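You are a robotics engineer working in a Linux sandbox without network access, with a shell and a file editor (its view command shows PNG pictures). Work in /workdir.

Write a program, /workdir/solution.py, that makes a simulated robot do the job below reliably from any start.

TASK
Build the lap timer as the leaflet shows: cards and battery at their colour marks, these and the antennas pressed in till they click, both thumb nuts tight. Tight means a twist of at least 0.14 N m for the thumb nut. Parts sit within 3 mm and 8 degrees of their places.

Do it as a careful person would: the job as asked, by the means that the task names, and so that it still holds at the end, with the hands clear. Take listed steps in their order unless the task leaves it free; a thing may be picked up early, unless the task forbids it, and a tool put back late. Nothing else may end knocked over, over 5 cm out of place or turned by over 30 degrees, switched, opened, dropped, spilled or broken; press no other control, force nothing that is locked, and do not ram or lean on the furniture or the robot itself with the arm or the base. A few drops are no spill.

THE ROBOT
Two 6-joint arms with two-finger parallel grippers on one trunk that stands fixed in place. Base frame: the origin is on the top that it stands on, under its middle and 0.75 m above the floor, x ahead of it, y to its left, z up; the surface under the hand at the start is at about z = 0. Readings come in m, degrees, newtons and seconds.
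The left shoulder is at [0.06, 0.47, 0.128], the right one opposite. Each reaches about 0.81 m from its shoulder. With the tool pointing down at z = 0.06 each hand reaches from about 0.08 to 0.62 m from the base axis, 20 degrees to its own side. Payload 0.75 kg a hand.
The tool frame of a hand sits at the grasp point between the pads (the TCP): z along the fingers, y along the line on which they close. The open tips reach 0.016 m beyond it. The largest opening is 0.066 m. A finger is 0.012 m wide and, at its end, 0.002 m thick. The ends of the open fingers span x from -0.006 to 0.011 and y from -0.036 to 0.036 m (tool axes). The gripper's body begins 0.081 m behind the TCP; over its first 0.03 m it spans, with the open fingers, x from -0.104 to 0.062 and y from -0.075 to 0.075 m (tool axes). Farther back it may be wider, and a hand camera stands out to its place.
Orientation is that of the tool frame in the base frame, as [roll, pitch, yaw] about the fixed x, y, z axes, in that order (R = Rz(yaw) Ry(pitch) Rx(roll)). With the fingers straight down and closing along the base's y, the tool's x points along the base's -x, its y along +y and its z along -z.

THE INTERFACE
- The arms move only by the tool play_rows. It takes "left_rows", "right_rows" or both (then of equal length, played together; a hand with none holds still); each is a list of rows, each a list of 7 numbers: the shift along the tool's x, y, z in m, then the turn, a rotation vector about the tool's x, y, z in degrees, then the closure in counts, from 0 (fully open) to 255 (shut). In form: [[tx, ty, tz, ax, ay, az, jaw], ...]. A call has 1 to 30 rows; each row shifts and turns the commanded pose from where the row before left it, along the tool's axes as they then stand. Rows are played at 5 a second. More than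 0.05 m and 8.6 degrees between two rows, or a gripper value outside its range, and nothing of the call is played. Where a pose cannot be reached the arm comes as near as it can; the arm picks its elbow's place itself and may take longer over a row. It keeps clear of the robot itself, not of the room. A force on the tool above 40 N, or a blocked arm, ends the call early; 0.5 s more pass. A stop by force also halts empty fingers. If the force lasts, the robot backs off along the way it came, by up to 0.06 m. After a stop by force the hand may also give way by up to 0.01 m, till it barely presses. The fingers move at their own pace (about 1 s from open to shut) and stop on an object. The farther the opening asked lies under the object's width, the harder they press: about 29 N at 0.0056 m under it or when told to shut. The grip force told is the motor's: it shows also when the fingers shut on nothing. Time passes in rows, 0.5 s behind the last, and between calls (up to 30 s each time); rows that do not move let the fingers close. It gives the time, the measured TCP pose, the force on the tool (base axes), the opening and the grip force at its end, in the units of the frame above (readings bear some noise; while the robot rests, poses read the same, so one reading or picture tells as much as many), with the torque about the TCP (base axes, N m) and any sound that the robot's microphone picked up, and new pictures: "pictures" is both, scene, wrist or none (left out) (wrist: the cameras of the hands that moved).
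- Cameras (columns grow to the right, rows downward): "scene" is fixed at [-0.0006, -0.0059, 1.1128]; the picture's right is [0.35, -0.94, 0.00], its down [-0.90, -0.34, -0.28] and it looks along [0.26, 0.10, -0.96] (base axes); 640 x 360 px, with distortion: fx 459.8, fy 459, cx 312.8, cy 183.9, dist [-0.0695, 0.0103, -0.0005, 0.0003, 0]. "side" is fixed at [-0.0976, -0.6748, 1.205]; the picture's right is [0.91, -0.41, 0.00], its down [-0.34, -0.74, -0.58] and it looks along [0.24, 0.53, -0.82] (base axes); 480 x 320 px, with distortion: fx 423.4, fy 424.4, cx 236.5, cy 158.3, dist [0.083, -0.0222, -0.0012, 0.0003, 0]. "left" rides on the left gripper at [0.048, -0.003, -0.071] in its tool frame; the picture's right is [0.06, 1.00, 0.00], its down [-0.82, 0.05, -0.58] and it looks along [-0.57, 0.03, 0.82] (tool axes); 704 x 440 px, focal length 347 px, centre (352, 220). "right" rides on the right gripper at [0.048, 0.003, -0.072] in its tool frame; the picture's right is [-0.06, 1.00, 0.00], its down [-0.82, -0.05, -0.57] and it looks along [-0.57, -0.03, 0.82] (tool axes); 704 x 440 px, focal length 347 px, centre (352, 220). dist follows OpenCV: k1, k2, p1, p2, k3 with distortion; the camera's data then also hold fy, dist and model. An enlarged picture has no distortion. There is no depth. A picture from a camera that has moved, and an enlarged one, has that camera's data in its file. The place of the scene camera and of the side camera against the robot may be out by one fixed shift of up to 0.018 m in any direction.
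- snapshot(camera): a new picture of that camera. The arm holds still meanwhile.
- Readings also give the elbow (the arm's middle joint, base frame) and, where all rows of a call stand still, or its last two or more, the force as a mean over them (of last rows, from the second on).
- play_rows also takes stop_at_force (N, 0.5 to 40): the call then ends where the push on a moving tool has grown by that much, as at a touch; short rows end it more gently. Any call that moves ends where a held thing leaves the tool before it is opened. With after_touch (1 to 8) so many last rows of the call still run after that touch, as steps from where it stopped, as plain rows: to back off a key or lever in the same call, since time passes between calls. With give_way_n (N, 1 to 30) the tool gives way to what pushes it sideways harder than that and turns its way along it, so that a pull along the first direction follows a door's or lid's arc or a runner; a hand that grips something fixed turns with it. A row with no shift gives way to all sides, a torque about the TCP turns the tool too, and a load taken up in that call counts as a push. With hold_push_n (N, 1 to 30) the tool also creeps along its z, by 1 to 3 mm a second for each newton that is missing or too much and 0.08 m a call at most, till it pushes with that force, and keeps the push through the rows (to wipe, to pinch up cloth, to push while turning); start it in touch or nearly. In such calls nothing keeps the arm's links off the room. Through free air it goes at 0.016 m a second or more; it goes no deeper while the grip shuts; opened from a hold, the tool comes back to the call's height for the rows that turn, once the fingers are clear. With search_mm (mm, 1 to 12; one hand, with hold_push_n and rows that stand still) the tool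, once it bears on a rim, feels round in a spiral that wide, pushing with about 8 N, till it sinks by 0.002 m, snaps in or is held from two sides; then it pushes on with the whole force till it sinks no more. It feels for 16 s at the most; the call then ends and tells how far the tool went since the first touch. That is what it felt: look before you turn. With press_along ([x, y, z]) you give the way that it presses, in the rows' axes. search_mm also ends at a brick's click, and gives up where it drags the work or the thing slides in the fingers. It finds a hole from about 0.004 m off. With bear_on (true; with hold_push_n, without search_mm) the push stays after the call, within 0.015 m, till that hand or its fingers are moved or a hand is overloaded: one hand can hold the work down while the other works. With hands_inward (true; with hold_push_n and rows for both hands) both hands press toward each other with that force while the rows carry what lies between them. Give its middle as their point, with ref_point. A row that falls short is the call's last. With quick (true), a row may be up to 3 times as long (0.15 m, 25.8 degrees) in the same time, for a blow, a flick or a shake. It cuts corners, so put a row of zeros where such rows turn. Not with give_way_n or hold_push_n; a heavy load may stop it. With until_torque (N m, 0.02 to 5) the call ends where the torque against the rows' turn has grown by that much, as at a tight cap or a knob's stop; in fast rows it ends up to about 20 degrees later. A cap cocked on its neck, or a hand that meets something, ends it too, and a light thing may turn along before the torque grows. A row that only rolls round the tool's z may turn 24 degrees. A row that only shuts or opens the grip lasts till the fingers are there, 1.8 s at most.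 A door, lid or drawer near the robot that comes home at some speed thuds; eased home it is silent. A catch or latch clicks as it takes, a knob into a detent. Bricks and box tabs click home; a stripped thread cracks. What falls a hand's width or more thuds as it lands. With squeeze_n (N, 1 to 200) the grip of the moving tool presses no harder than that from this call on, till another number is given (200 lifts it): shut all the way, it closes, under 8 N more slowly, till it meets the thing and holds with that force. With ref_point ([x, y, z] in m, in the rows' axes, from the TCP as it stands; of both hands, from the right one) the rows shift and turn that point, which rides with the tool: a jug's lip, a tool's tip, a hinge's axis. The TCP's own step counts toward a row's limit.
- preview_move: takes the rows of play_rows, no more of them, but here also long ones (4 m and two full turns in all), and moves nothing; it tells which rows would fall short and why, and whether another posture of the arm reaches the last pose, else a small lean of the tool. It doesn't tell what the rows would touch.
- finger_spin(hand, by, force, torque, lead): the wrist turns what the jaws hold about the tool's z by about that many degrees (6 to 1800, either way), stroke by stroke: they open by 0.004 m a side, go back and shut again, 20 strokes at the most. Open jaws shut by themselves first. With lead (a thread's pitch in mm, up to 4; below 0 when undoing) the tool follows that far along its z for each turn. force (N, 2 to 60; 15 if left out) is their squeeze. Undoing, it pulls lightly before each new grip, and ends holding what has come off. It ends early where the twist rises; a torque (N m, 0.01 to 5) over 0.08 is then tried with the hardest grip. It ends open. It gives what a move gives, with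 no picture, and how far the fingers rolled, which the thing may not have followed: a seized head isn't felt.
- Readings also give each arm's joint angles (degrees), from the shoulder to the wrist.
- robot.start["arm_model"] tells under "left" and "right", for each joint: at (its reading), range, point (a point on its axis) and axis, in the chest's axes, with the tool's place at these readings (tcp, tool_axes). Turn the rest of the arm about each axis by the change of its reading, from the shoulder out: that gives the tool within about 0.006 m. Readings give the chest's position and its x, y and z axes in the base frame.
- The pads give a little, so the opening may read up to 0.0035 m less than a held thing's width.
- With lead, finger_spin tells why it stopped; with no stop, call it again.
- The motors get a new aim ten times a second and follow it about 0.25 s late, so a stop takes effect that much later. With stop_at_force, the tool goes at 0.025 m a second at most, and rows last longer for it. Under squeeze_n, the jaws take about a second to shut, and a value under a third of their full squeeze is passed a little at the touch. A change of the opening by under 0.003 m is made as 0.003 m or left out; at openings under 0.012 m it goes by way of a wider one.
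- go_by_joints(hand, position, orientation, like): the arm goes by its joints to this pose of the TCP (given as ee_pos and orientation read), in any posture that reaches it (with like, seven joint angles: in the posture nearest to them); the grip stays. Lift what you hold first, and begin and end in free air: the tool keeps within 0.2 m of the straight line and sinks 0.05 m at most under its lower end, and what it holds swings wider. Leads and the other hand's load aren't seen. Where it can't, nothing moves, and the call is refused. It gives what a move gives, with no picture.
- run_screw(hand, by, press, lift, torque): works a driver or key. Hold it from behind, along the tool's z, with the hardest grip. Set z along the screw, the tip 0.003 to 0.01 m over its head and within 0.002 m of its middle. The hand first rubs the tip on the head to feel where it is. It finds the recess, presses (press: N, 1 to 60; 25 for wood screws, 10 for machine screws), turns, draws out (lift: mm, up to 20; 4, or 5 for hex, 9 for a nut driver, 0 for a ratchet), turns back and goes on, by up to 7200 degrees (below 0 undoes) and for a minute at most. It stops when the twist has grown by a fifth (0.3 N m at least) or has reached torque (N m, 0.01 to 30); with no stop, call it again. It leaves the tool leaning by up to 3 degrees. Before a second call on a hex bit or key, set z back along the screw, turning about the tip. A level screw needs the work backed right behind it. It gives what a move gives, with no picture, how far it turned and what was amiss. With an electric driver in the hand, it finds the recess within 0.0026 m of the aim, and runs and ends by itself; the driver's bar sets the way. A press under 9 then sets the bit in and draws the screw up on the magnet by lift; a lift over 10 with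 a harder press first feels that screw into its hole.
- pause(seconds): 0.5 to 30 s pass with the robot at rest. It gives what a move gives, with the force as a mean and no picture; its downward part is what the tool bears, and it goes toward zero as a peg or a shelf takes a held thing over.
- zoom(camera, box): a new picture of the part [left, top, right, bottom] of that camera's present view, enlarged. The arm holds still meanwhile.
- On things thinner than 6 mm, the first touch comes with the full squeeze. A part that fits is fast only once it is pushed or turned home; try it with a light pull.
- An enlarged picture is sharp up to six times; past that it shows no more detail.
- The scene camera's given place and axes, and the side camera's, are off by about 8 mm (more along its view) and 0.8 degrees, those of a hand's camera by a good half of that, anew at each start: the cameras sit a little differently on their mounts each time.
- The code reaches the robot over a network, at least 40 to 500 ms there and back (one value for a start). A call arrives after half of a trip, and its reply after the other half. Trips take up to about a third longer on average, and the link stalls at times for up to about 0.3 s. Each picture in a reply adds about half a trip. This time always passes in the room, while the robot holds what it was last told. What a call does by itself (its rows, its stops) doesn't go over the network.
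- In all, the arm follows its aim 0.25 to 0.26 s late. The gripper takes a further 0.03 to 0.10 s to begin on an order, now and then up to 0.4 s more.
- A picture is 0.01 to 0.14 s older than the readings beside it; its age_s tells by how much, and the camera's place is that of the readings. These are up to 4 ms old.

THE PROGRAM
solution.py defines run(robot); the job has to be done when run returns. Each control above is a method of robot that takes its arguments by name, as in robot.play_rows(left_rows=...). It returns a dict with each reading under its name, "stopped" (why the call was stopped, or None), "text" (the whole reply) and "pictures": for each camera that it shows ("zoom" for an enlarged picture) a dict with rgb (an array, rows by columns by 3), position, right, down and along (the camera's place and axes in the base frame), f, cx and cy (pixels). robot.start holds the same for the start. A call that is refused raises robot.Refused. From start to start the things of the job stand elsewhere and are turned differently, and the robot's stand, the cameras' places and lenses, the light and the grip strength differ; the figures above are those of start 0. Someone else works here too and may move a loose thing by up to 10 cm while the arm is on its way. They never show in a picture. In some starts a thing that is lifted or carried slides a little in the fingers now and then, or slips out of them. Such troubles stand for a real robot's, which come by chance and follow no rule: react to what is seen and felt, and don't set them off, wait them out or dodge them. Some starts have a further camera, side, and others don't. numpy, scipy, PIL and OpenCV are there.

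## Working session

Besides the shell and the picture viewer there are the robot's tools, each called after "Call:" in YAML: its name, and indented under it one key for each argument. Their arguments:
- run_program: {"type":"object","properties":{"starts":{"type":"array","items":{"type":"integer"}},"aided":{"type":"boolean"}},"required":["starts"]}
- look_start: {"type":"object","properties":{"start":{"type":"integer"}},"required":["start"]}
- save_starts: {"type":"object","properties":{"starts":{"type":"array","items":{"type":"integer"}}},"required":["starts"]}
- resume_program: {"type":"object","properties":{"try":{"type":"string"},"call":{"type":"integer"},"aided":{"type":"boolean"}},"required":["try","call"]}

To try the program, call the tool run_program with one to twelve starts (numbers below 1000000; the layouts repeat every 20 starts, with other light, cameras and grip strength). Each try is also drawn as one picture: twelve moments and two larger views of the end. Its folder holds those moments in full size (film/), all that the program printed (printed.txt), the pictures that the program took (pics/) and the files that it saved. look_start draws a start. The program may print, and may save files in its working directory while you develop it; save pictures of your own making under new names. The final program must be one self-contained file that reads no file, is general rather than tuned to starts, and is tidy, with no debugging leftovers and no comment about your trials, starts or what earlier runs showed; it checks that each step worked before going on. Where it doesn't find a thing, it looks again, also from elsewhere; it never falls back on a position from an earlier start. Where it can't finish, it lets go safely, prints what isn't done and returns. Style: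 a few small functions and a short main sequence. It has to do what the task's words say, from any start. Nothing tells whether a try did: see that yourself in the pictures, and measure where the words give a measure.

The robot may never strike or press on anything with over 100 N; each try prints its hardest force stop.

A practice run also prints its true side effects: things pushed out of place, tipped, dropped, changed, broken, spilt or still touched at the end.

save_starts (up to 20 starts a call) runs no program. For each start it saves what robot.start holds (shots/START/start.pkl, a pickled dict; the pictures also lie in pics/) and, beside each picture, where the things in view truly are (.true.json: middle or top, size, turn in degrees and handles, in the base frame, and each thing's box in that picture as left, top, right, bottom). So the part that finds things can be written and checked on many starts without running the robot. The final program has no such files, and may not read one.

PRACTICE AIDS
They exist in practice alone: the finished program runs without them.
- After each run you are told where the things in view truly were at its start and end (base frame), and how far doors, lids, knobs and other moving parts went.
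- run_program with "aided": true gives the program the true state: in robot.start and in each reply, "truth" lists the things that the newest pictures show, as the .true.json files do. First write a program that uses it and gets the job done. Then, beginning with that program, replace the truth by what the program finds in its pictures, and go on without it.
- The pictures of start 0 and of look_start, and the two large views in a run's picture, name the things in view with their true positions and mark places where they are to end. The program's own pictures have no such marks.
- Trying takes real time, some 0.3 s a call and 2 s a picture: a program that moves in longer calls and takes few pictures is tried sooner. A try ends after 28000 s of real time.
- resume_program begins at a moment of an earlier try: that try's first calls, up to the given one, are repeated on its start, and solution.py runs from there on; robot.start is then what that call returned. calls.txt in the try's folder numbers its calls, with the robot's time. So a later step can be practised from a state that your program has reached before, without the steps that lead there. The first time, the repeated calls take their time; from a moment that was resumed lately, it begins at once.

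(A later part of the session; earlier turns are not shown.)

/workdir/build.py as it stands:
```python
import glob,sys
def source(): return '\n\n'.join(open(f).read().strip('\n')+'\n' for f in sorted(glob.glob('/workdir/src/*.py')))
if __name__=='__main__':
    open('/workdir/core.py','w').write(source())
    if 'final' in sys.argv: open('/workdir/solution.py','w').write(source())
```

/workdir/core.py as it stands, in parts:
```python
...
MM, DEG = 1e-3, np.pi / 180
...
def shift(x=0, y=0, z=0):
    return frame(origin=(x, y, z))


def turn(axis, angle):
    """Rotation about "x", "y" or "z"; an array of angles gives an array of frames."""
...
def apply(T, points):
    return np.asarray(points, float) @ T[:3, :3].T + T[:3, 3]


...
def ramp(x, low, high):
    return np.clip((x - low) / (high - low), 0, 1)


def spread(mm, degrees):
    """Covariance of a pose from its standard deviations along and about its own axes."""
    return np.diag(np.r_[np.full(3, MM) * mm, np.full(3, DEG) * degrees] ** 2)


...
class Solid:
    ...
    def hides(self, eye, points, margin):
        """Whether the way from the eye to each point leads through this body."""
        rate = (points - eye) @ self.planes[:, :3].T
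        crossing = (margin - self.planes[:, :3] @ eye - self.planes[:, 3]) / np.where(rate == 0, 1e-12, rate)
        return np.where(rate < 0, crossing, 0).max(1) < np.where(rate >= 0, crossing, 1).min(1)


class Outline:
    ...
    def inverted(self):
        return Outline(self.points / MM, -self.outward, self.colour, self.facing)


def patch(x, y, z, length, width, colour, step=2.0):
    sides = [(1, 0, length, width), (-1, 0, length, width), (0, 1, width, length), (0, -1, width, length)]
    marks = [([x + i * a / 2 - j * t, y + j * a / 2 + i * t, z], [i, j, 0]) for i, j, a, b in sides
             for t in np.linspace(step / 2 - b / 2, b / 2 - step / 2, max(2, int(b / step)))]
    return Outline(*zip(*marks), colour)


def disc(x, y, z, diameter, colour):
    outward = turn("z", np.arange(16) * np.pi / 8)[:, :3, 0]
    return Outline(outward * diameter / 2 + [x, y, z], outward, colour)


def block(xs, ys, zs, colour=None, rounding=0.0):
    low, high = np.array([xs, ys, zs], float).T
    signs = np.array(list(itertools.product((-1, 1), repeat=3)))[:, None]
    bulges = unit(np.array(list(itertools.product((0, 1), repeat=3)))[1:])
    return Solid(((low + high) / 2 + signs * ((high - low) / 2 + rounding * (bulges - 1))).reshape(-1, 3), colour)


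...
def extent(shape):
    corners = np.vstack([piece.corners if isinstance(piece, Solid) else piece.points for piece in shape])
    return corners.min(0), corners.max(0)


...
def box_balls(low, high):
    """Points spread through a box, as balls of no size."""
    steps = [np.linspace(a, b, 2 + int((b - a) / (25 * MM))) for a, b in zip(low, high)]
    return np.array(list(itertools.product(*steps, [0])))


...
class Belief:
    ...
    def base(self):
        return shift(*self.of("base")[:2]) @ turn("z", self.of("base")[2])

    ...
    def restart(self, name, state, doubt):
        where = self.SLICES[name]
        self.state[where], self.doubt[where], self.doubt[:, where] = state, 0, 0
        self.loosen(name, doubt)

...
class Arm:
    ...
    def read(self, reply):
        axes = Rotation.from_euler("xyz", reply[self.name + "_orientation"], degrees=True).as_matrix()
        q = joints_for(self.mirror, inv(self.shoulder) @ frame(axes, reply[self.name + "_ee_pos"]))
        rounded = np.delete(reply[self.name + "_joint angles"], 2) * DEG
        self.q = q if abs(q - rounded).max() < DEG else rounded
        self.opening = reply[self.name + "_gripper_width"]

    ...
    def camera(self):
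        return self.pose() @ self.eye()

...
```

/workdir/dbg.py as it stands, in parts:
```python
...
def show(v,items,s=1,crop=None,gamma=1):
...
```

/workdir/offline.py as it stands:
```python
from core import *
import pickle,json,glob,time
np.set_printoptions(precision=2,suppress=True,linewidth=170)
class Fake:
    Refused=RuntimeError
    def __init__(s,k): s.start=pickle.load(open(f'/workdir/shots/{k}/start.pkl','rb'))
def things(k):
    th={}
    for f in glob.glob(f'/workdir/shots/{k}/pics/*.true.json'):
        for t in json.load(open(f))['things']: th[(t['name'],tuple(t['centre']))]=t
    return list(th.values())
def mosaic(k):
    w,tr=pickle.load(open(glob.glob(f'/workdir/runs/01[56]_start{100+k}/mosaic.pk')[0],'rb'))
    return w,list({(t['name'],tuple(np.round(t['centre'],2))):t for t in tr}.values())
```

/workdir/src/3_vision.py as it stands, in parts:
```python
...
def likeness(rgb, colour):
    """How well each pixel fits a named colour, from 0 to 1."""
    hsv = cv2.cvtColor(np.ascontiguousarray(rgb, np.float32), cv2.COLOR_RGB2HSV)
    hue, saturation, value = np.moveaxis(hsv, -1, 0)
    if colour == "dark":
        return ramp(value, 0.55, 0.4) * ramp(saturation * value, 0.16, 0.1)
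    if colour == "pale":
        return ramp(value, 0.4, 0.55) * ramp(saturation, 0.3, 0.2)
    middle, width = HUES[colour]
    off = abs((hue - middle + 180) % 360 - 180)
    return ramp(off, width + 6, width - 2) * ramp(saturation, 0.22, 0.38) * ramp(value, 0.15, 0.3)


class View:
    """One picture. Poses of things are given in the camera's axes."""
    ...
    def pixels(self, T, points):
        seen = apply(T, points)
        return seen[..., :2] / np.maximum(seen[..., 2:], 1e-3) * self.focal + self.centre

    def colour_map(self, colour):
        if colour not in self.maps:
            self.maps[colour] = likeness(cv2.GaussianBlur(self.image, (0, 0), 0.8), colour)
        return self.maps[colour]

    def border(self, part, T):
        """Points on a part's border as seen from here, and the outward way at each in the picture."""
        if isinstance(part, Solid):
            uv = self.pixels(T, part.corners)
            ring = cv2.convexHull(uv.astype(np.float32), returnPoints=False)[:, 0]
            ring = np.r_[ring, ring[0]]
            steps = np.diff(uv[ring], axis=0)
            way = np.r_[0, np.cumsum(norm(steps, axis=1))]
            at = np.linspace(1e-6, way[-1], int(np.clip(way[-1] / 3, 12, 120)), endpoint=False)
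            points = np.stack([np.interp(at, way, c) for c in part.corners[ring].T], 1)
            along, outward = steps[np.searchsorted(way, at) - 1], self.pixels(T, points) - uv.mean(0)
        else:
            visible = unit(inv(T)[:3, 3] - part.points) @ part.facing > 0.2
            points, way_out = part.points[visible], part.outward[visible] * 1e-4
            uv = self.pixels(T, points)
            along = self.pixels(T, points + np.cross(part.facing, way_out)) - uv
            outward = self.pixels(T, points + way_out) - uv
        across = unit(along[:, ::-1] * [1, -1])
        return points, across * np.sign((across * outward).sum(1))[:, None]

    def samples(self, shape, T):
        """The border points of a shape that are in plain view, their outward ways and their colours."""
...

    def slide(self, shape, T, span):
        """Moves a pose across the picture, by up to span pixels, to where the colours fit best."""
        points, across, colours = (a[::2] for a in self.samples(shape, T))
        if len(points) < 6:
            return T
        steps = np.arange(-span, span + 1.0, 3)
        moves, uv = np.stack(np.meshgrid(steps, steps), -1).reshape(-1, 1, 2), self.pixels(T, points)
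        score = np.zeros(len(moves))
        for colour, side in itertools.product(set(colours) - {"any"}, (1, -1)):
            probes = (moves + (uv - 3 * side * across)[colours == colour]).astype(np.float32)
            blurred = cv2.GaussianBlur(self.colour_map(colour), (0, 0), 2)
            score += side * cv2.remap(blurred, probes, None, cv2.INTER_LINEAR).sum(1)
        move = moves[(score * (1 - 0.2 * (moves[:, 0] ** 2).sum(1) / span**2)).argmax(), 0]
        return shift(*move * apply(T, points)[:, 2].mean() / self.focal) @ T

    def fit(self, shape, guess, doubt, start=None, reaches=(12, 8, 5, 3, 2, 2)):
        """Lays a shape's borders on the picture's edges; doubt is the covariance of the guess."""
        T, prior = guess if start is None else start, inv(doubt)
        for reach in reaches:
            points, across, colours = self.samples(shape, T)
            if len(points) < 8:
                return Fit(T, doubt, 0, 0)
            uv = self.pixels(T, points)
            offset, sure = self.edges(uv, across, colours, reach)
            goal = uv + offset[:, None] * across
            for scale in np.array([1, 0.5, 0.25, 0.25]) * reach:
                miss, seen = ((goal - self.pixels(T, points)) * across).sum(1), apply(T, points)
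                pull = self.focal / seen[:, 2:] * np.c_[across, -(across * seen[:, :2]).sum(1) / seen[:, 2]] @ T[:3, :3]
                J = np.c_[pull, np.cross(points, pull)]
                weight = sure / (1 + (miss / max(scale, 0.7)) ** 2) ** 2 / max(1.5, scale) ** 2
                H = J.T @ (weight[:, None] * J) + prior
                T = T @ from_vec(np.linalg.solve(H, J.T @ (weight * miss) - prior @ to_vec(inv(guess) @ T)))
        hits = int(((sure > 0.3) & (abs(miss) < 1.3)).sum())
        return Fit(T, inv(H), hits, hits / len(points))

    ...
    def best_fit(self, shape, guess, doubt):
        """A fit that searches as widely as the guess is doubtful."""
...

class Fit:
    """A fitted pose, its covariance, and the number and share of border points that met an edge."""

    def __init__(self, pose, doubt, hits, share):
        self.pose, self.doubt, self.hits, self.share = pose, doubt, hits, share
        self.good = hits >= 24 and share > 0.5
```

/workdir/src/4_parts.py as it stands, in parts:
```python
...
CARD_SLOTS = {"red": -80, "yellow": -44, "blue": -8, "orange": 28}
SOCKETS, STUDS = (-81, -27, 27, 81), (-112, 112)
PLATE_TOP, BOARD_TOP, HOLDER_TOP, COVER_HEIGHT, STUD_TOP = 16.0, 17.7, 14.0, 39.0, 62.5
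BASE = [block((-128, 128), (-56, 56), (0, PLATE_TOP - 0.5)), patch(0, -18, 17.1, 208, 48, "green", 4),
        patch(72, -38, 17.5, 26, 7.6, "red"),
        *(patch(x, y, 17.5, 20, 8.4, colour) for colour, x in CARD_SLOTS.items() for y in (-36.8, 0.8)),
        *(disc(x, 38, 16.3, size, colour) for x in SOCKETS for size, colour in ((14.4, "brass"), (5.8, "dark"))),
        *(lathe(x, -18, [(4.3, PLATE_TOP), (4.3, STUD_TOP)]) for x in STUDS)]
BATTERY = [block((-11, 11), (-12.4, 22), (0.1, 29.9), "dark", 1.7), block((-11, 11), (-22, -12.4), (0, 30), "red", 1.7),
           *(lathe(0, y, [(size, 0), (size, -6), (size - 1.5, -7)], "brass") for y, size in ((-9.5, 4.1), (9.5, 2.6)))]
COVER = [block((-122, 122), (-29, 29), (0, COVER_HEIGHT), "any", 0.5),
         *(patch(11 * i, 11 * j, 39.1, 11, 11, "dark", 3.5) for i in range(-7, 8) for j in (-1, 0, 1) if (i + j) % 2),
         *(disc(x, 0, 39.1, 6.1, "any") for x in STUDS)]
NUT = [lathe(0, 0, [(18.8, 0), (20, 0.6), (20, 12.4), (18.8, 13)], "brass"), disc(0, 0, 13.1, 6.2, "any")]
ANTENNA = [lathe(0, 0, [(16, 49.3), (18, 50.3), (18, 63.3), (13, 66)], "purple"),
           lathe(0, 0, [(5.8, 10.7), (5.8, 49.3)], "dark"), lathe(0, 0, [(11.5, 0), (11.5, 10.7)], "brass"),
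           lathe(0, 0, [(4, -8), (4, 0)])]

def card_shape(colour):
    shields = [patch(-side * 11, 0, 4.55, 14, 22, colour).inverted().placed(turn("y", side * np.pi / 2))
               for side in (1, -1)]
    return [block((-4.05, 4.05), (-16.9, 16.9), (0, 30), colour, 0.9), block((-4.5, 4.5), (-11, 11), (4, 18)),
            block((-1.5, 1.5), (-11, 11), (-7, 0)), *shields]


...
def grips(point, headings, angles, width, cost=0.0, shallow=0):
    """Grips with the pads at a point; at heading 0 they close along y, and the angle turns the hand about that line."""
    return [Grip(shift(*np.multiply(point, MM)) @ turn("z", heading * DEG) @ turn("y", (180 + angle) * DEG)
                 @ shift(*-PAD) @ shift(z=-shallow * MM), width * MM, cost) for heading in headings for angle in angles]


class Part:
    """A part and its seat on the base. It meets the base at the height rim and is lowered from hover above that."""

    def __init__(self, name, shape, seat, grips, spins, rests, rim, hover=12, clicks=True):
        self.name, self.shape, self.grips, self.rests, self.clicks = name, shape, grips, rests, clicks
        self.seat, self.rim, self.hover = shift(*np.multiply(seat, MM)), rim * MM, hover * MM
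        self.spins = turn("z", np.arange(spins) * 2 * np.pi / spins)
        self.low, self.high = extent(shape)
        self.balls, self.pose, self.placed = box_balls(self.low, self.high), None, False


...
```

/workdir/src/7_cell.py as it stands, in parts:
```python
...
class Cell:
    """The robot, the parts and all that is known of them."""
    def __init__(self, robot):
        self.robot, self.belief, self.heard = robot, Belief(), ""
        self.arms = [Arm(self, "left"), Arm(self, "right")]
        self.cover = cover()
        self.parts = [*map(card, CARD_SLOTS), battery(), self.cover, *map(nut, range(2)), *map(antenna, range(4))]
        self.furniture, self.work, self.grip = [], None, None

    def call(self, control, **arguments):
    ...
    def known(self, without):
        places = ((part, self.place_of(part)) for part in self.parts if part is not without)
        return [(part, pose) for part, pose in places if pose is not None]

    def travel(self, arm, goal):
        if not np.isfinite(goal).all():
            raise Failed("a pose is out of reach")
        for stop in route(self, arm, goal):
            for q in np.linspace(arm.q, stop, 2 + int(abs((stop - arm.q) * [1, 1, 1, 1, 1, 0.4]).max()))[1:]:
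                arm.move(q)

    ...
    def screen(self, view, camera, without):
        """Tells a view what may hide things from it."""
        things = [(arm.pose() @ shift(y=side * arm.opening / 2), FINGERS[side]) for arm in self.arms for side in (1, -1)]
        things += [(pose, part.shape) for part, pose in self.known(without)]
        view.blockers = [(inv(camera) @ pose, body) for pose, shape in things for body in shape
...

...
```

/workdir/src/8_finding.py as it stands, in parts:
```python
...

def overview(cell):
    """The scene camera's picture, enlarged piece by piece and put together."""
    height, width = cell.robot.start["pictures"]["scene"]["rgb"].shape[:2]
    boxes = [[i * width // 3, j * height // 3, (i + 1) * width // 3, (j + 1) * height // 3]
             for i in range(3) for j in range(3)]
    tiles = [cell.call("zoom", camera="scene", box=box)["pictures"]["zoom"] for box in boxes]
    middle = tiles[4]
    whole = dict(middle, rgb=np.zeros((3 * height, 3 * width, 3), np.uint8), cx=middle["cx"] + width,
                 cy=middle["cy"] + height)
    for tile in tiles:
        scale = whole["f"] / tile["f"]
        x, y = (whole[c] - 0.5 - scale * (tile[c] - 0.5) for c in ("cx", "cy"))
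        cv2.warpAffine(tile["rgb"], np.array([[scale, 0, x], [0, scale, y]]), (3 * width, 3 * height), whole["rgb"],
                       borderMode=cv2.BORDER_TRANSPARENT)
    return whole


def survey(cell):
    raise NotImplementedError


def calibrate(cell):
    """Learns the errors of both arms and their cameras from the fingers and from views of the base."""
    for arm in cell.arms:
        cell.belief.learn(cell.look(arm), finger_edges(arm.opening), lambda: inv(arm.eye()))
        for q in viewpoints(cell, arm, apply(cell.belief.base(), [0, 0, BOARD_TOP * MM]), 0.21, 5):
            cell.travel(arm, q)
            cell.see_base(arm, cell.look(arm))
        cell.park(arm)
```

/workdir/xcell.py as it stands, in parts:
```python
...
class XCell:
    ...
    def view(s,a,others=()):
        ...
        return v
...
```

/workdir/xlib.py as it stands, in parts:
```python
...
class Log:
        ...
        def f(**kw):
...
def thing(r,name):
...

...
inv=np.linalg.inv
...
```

View /workdir/v/a.png

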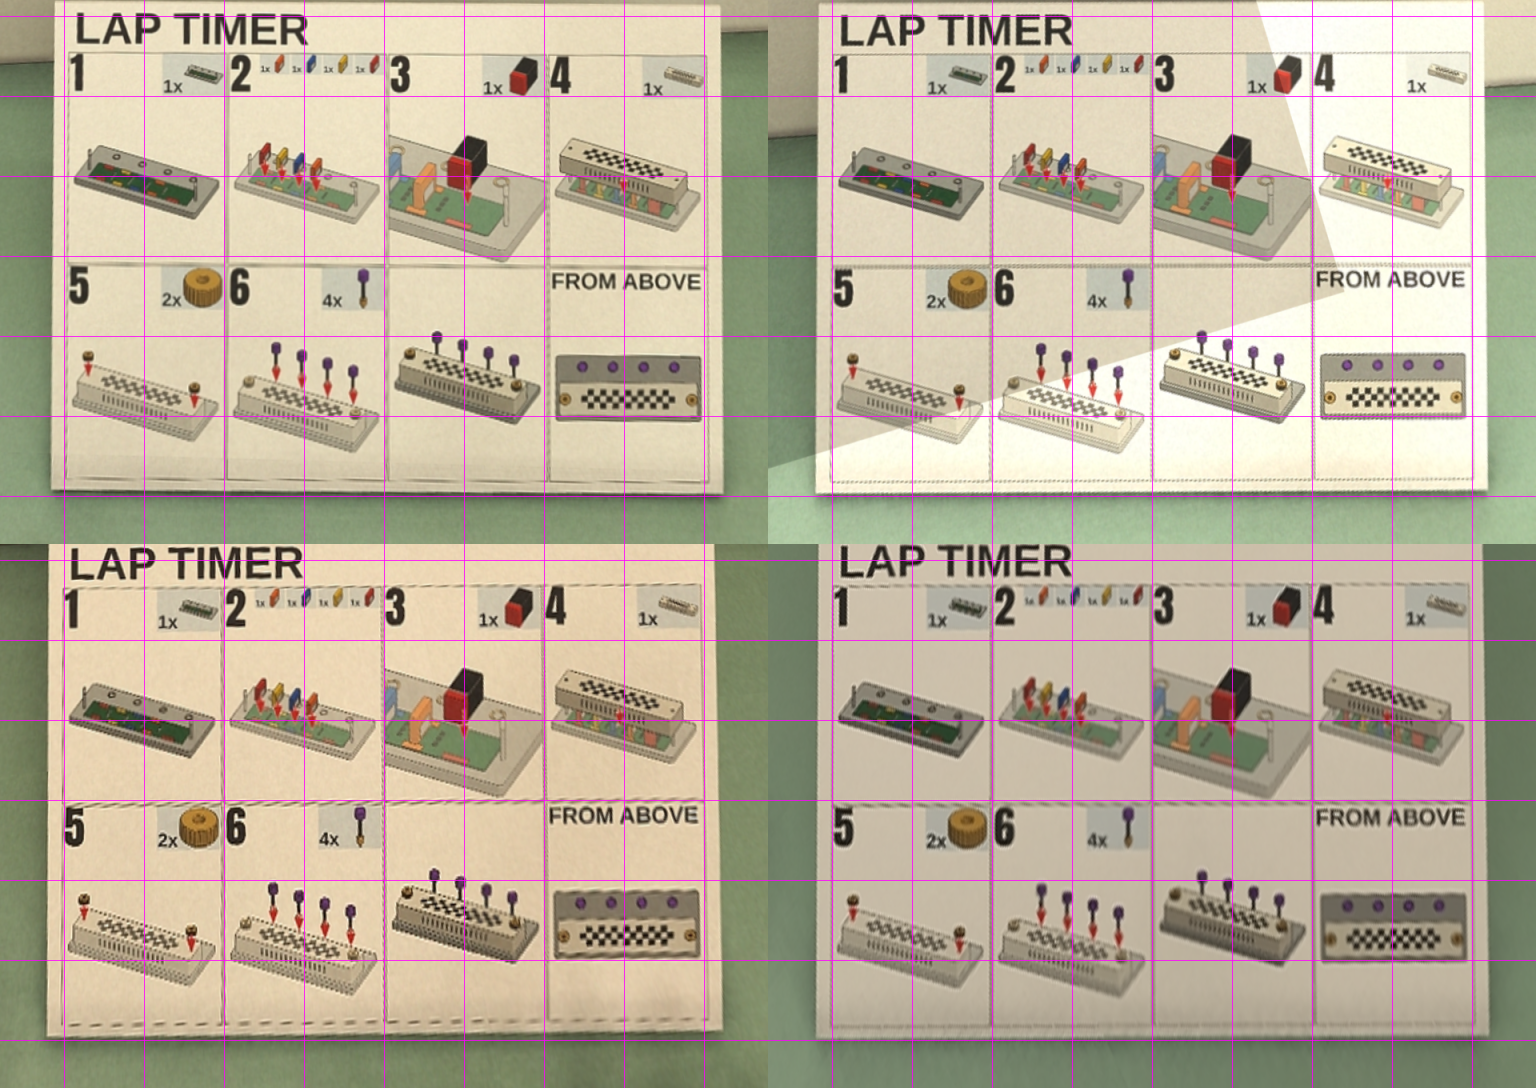

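```bash
cd /workdir && python3 - <<'E'
p='src/3_vision.py'; s=open(p).read()
s=s.replace('''    if colour == "pale":
        return ramp(value, 0.4, 0.55) * ramp(saturation, 0.3, 0.2)
''','''    if colour == "table":
        return ramp(abs(hue - 118), 60, 48) * ramp(saturation, 0.04, 0.1)
''')
a=s.index('    def colour_map'); b=s.index('    def border')
s=s[:a]+'''    def colour_map(self, colour):
        if colour not in self.maps:
            self.maps[colour] = cv2.GaussianBlur(likeness(cv2.GaussianBlur(self.image, (0, 0), 0.8), colour), (0, 0), 2)
        return self.maps[colour]

    def blobs(self, colour):
        """Rays to the middles of the patches of a colour, and their sizes as angles."""
        _, _, stats, middles = cv2.connectedComponentsWithStats(np.uint8(self.colour_map(colour) > 0.3))
        rays = np.c_[(middles[1:] - self.centre) / self.focal, np.ones(len(middles) - 1)]
        return zip(rays, np.sqrt(stats[1:, cv2.CC_STAT_AREA]) / self.focal)

'''+s[b:]
a=s.index('    def slide'); b=s.index('    def fit(')
s=s[:a]+'''    def match(self, shape, T, moves=np.zeros((1, 2))):
        """How well the colours fit a pose, for each of some moves across the picture."""
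        points, across, colours = self.samples(shape, T)
        uv, score = self.pixels(T, points), np.zeros(len(moves))
        for colour, side in itertools.product(set(colours) - {"any"}, (1, -1)):
            probes = (moves[:, None] + (uv - 3 * side * across)[colours == colour]).astype(np.float32)
            score += side * cv2.remap(self.colour_map(colour), probes, None, cv2.INTER_LINEAR).sum(1)
        return score

    def slide(self, shape, T, span):
        """Moves a pose across the picture, by up to span pixels, to where the colours fit best."""
        moves = np.array(list(itertools.product(np.arange(-span, span + 1.0, 3), repeat=2)))
        move = moves[((1 + self.match(shape, T, moves)) * (1 - 0.2 * (moves**2).sum(1) / span**2)).argmax()]
        return shift(*move * T[2, 3] / self.focal) @ T

'''+s[b:]
s=s.replace("return Fit(T, doubt, 0, 0)","return Fit(T, doubt, 0, 8)").replace("return Fit(T, inv(H), hits, hits / len(points))","return Fit(T, inv(H), hits, len(points))")
a=s.index('class Fit')
s=s[:a]+'''class Fit:
    """A fitted pose, its covariance, and how many of how many border points met an edge."""

    def __init__(self, pose, doubt, hits, count):
        self.pose, self.doubt, self.hits, self.share = pose, doubt, hits, hits / count
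        self.good, self.merit = hits >= 20 and self.share > 0.5, hits * self.share**2
'''
open(p,'w').write(s)

p='src/4_parts.py'; s=open(p).read()
s=s.replace('''def card_shape''','''LEAFLET = [block((-210, 210), (0, 305), (-40, -1)), patch(0, 154, 0, 420, 302, "table", 8).inverted(),
           disc(-114, 129, 0, 24, "brass"), *(disc(x, 80, 0, 7, "purple") for x in (124, 143, 162, 181))]


def card_shape''')
a=s.index('class Part'); 
s=s[:a]+'''class Thing:
    """A shape, the poses in which it can rest, its symmetric turns, and a patch of colour by which it is spotted."""

    def __init__(self, name, shape, rests, spins, colour, spot):
        self.name, self.shape, self.rests, self.colour, self.spot = name, shape, rests, colour, np.multiply(spot, MM)
        self.spins = turn("z", np.arange(spins) * 2 * np.pi / spins)
        self.low, self.high = extent(shape)
        self.pose, self.placed = None, False


class Part(Thing):
    """A thing with a seat on the base, which it meets at the height rim, lowered from hover above that."""

    def __init__(self, looks, seat, grips, rim, hover=12, clicks=True):
        super().__init__(*looks)
        self.seat, self.rim, self.hover = shift(*np.multiply(seat, MM)), rim * MM, hover * MM
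        self.grips, self.clicks, self.balls = grips, clicks, box_balls(self.low, self.high)


def resting(height, axis="y", angle=0):
    return shift(z=height * MM) @ turn(axis, angle * DEG)


ENDS, FACES = (0, 180), (90, -90)
NEAR_UPRIGHT, ASLANT = (0, 15, -15, 30, -30, 45, -45), (60, -60, 90, -90)


def card(colour):
    ways = (grips((0, 0, 20), ENDS, NEAR_UPRIGHT, 33.8) + grips((0, 0, 20), FACES, NEAR_UPRIGHT + ASLANT, 9, 0.2)
            + grips((0, 0, 15), ENDS, (45, -45) + ASLANT, 33.8, 1, 4))
    looks = colour + " card", card_shape(colour), [resting(HOLDER_TOP), resting(4.5, "y", 90)], 2, colour, (0, 0, 17)
    return Part(looks, (CARD_SLOTS[colour], -18, BOARD_TOP), ways, 7)


def battery():
    ways = (grips((0, 0, 21), ENDS, NEAR_UPRIGHT, 44, 0.2) + grips((0, 0, 21), FACES, NEAR_UPRIGHT, 22)
            + grips((0, 0, 13), ENDS, ASLANT + (135, -135, 180), 44, 0.5) + grips((0, 0, 13), FACES, ASLANT, 22, 0.5))
    rests = [resting(HOLDER_TOP), resting(30, "y", 180),
             *(resting(height, axis, angle) for height, axis in ((11, "y"), (22, "x")) for angle in (90, -90))]
    return Part(("battery", BATTERY, rests, 1, "red", (0, -17, 15)), (72, -18, BOARD_TOP), ways, 7)


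def cover():
    ways = [grip for x in (0, 10, -10) for grip in grips((x, 0, 28), ENDS, (0, 15, -15, -30, -45), 58, abs(x) / 20)]
    return Part(("cover", COVER, [resting(0)], 2, "dark", (0, 0, 39)), (0, -18, PLATE_TOP), ways, 10.5, 38, False)


def nut(number):
    looks = f"thumb nut {number + 1}", NUT, [resting(0), resting(10, "y", 90)], 12, "brass", (0, 0, 6.5)
    return Part(looks, (STUDS[number], -18, PLATE_TOP + COVER_HEIGHT), grips((0, 0, 9.5), [0], NEAR_UPRIGHT, 20), 7.5,
                clicks=False)


def antenna(number):
    ways = grips((0, 0, 56.5), [0], NEAR_UPRIGHT + ASLANT, 18) + grips((0, 0, 5.3), [0], (90, -90), 11.5, 1, 2)
    looks = f"antenna {number + 1}", ANTENNA, [resting(HOLDER_TOP), resting(5.75, "y", 86.3)], 12, "purple", (0, 0, 57)
    return Part(looks, (SOCKETS[number], 38, PLATE_TOP), ways, 8)
'''
open(p,'w').write(s)

p='src/7_cell.py'; s=open(p).read()
s=s.replace('''        self.cover = cover()
''','''        self.base = Thing("base", BASE, [resting(0)], 1, "blue", (CARD_SLOTS["blue"], 0.8, BOARD_TOP))
        self.leaflet = Thing("leaflet", LEAFLET, [resting(0, "x", 61)], 1, "brass", (-114, 129, 0))
        self.cover = cover()
''').replace("for part in self.parts if part is not without","for part in (self.leaflet, *self.parts) if part is not without")
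open(p,'w').write(s)

p='src/8_finding.py'; s=open(p).read()
a=s.index('def overview'); b=s.index('def calibrate')
s=s[:a]+'''def overview(cell):
    """The scene camera's picture, enlarged piece by piece and put together at one brightness."""
    plain = cell.call("snapshot", camera="scene")["pictures"]["scene"]["rgb"]
    height, width = plain.shape[:2]
    boxes = [[i * width // 3, j * height // 3, (i + 1) * width // 3, (j + 1) * height // 3]
             for i in range(3) for j in range(3)]
    tiles = [cell.call("zoom", camera="scene", box=box)["pictures"]["zoom"] for box in boxes]
    middle = tiles[4]
    whole = dict(middle, rgb=np.zeros((3 * height, 3 * width, 3), np.float32), cx=middle["cx"] + width,
                 cy=middle["cy"] + height)
    for tile, (left, top, right, bottom) in zip(tiles, boxes):
        scale, gain = whole["f"] / tile["f"], plain[top:bottom, left:right].mean() / tile["rgb"].mean()
        x, y = (whole[c] - 0.5 - scale * (tile[c] - 0.5) for c in ("cx", "cy"))
        cv2.warpAffine(np.float32(gain * tile["rgb"]), np.array([[scale, 0, x], [0, scale, y]]),
                       (3 * width, 3 * height), whole["rgb"], borderMode=cv2.BORDER_TRANSPARENT)
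    return View(whole)


def rests_along(thing, eye, ray, floor):
    """The poses, sorted by how it rests, that a thing may have if its spot of colour lies on a ray."""
    step = np.clip(12 * MM / norm(thing.high - thing.low), 3 * DEG, 15 * DEG)
    for rest in thing.rests:
        upright = rest[2, 2] > 0.99
        poses = shift(z=floor) @ turn("z", np.arange(0, 2 * np.pi / len(thing.spins) ** upright, step)) @ rest
        spots = (poses @ np.r_[thing.spot, 1])[:, :3]
        poses[:, :3, 3] += eye + ray * (spots[:, 2:] - eye[2]) / ray[2] - spots
        yield poses


def sightings(cell, view, camera, thing):
    """Fits of a thing at all patches of its colour that no known thing explains, the best first."""
    eye, size, fits = camera[:3, 3], norm(thing.high - thing.low), []
    cell.screen(view, camera, thing)
    for ray, angle in view.blobs(thing.colour):
        way = camera[:3, :3] @ ray
        distance = -eye[2] / min(way[2], -1e-3)
        x, y, _ = eye + way * distance
        hidden = any(body.hides(inv(place)[:3, 3], apply(inv(place), [ray * distance]), 0)[0]
                     for place, body in view.blockers)
        if hidden or not (-0.1 < x < 0.85 and abs(y) < 0.62 and 7 * MM < angle * distance < size):
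            continue
        for poses in rests_along(thing, eye, way, cell.floor_at(x, y) if isinstance(thing, Part) else 0):
            for pose in sorted(poses, key=lambda T: -view.match(thing.shape, inv(camera) @ T)[0])[:2]:
                axes = np.kron(np.eye(2), pose[:3, :3])
                doubt = axes.T @ spread([6, 6, 2], [1, 1, 6]) @ axes
                fits.append(view.best_fit(thing.shape, inv(camera) @ pose, doubt))
    return sorted((fit for fit in fits if fit.good), key=lambda fit: -fit.merit)


def survey(cell):
    raise NotImplementedError


'''+s[b:]
open(p,'w').write(s)
p='src/7_cell.py'; s=open(p).read()
s=s.replace('''    def travel''','''    def floor_at(self, x, y):
        along, across, _ = apply(inv(self.belief.base()), [x, y, 0]) / MM
        if self.base.pose is None or abs(along) > 128 or abs(across) > 56:
            return 0
        return (PLATE_TOP + COVER_HEIGHT * (self.cover.placed and abs(across + 18) < 29)) * MM

    def travel''')
open(p,'w').write(s)
E
python3 build.py; cat > t2.py <<'E'
from offline import *
from dbg import show
import sys
def levelled(k):
    # emulate gain levelling using the start picture
    w,tr=mosaic(k); return w,tr
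for k in map(int,sys.argv[1:]):
    w,tr=mosaic(k); v=View(w); cell=Cell(Fake(k)); cam=v.told_pose; out=[]; items=[]
    for th in [cell.leaflet,cell.base,*cell.parts]:
        t0=time.time(); F=sightings(cell,v,cam,th); dt=time.time()-t0
        if not F: out.append(f'{th.name}:NONE'); continue
        th.pose=cam@F[0].pose
        if th is cell.base: cell.belief.restart('base',[*th.pose[:2,3],np.arctan2(th.pose[1,0],th.pose[0,0])],0)
        c=apply(th.pose,(th.low+th.high)/2); nm=th.name.split()[-1] if 'card' in th.name else th.name.rstrip(' 1234')
        d=min([norm(c[:2]-t['centre'][:2]) for t in tr if nm in t['name'] and 'holder' not in t['name']]+[9])
        others=[f for f in F if norm(f.pose[:3,3]-F[0].pose[:3,3])>.02 or abs(f.pose[:3,2]@F[0].pose[:3,2])<.8 or (nm=='battery' and f.pose[:3,2]@F[0].pose[:3,2]<.8)]
        out.append(f"{th.name[:3]}{'' if th.pose[2,2]>.9 else '_'} {d*1000:.0f}mm {F[0].hits}/{F[0].share:.2f}"+(f"[{others[0].hits}/{others[0].share:.2f}]" if others and nm not in('antenna',) else '')+(f' {dt:.0f}s' if dt>2.5 else ''))
        items.append((th.shape,F[0].pose))
    print(k,' | '.join(out),flush=True); v.blockers=[]; cv2.imwrite(f'v/f{k}.jpg',show(v,items))
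E
export OMP_NUM_THREADS=1; time python3 t2.py 0 4 10 19
```

```text
0 lea_ 15mm 210/0.81 6s | bas 16mm 269/0.59 | red 18mm 20/0.77[26/0.67] | yel 17mm 36/0.55 | blue card:NONE | ora 18mm 35/0.54 | bat_ 18mm 55/0.73[26/0.54] 3s | cov 18mm 412/0.99 7s | thu 16mm 28/0.78[27/0.73] 3s | thu 16mm 27/0.73[23/0.62] 3s | ant 17mm 31/0.94 | ant 17mm 27/0.82 | ant 17mm 23/0.88 | ant 16mm 24/0.86
4 lea_ 12mm 149/0.58 27s | bas 11mm 384/0.83 | red 10mm 24/0.73 | yellow card:NONE | blu 10mm 22/0.69 | orange card:NONE | bat_ 11mm 43/0.61 4s | cov 8mm 400/0.96[222/0.53] 18s | thu 13mm 29/0.72[28/0.70] 11s | thu 15mm 28/0.70[20/0.51] 10s | ant 14mm 43/0.98 | ant 14mm 39/0.95 | ant 12mm 36/0.95 | ant 14mm 26/1.00
10 lea_ 18mm 138/0.58 9s | bas 15mm 418/0.82 | red 14mm 27/0.68 | yel 14mm 51/0.65 3s | blu 14mm 26/0.65 | ora 15mm 44/0.57 4s | bat_ 16mm 58/0.64 7s | cov 15mm 407/0.98[326/0.78] 29s | thu 16mm 30/0.67[29/0.67] 4s | thu 17mm 29/0.67[22/0.51] 4s | ant 19mm 57/1.00 | ant 17mm 53/1.00 | ant 17mm 51/1.00 | ant 19mm 53/0.95
19 leaflet:NONE | bas 24mm 388/0.76 | red 18mm 27/0.84[22/0.69] 3s | yel 18mm 45/0.65 4s | blu 26mm 23/0.72 | ora 19mm 31/0.82 14s | bat_ 22mm 75/0.88[53/0.65] 17s | cov 30mm 272/0.94[215/0.70] 37s | thu 24mm 31/0.78[31/0.76] 6s | thu 22mm 31/0.76[22/0.58] 6s | ant 26mm 47/0.94 | ant 25mm 45/0.96 | ant 26mm 46/0.94 | ant 25mm 43/0.96
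real	5m2.489s
user	5m2.198s
sys	0m0.504s
```

```bash
cd /workdir && cat > t3.py <<'E'
from offline import *
rows=[]
for k in (0,4,10,19):
    w,tr=mosaic(k); v=View(w); im=cv2.imread(f'v/f{k}.jpg'); raw=w['rgb'][:,:,::-1]; row=[]
    for nm,sz in(('card holder',300),('timer battery',100),('thumb nut',100)):
        t=[t for t in tr if t['name']==nm][0]; u=v.pixels(inv(v.told_pose),t['centre'])
        for src in ((raw,im) if sz>100 else (im,)):
            row.append(cv2.resize(cv2.getRectSubPix(np.ascontiguousarray(src),(sz,sz),tuple(map(float,u))),(400,400),interpolation=cv2.INTER_CUBIC))
    rows.append(np.hstack(row))
cv2.imwrite('v/a.png',np.vstack(rows))
E
python3 t3.py
```

```text
(no output)
```

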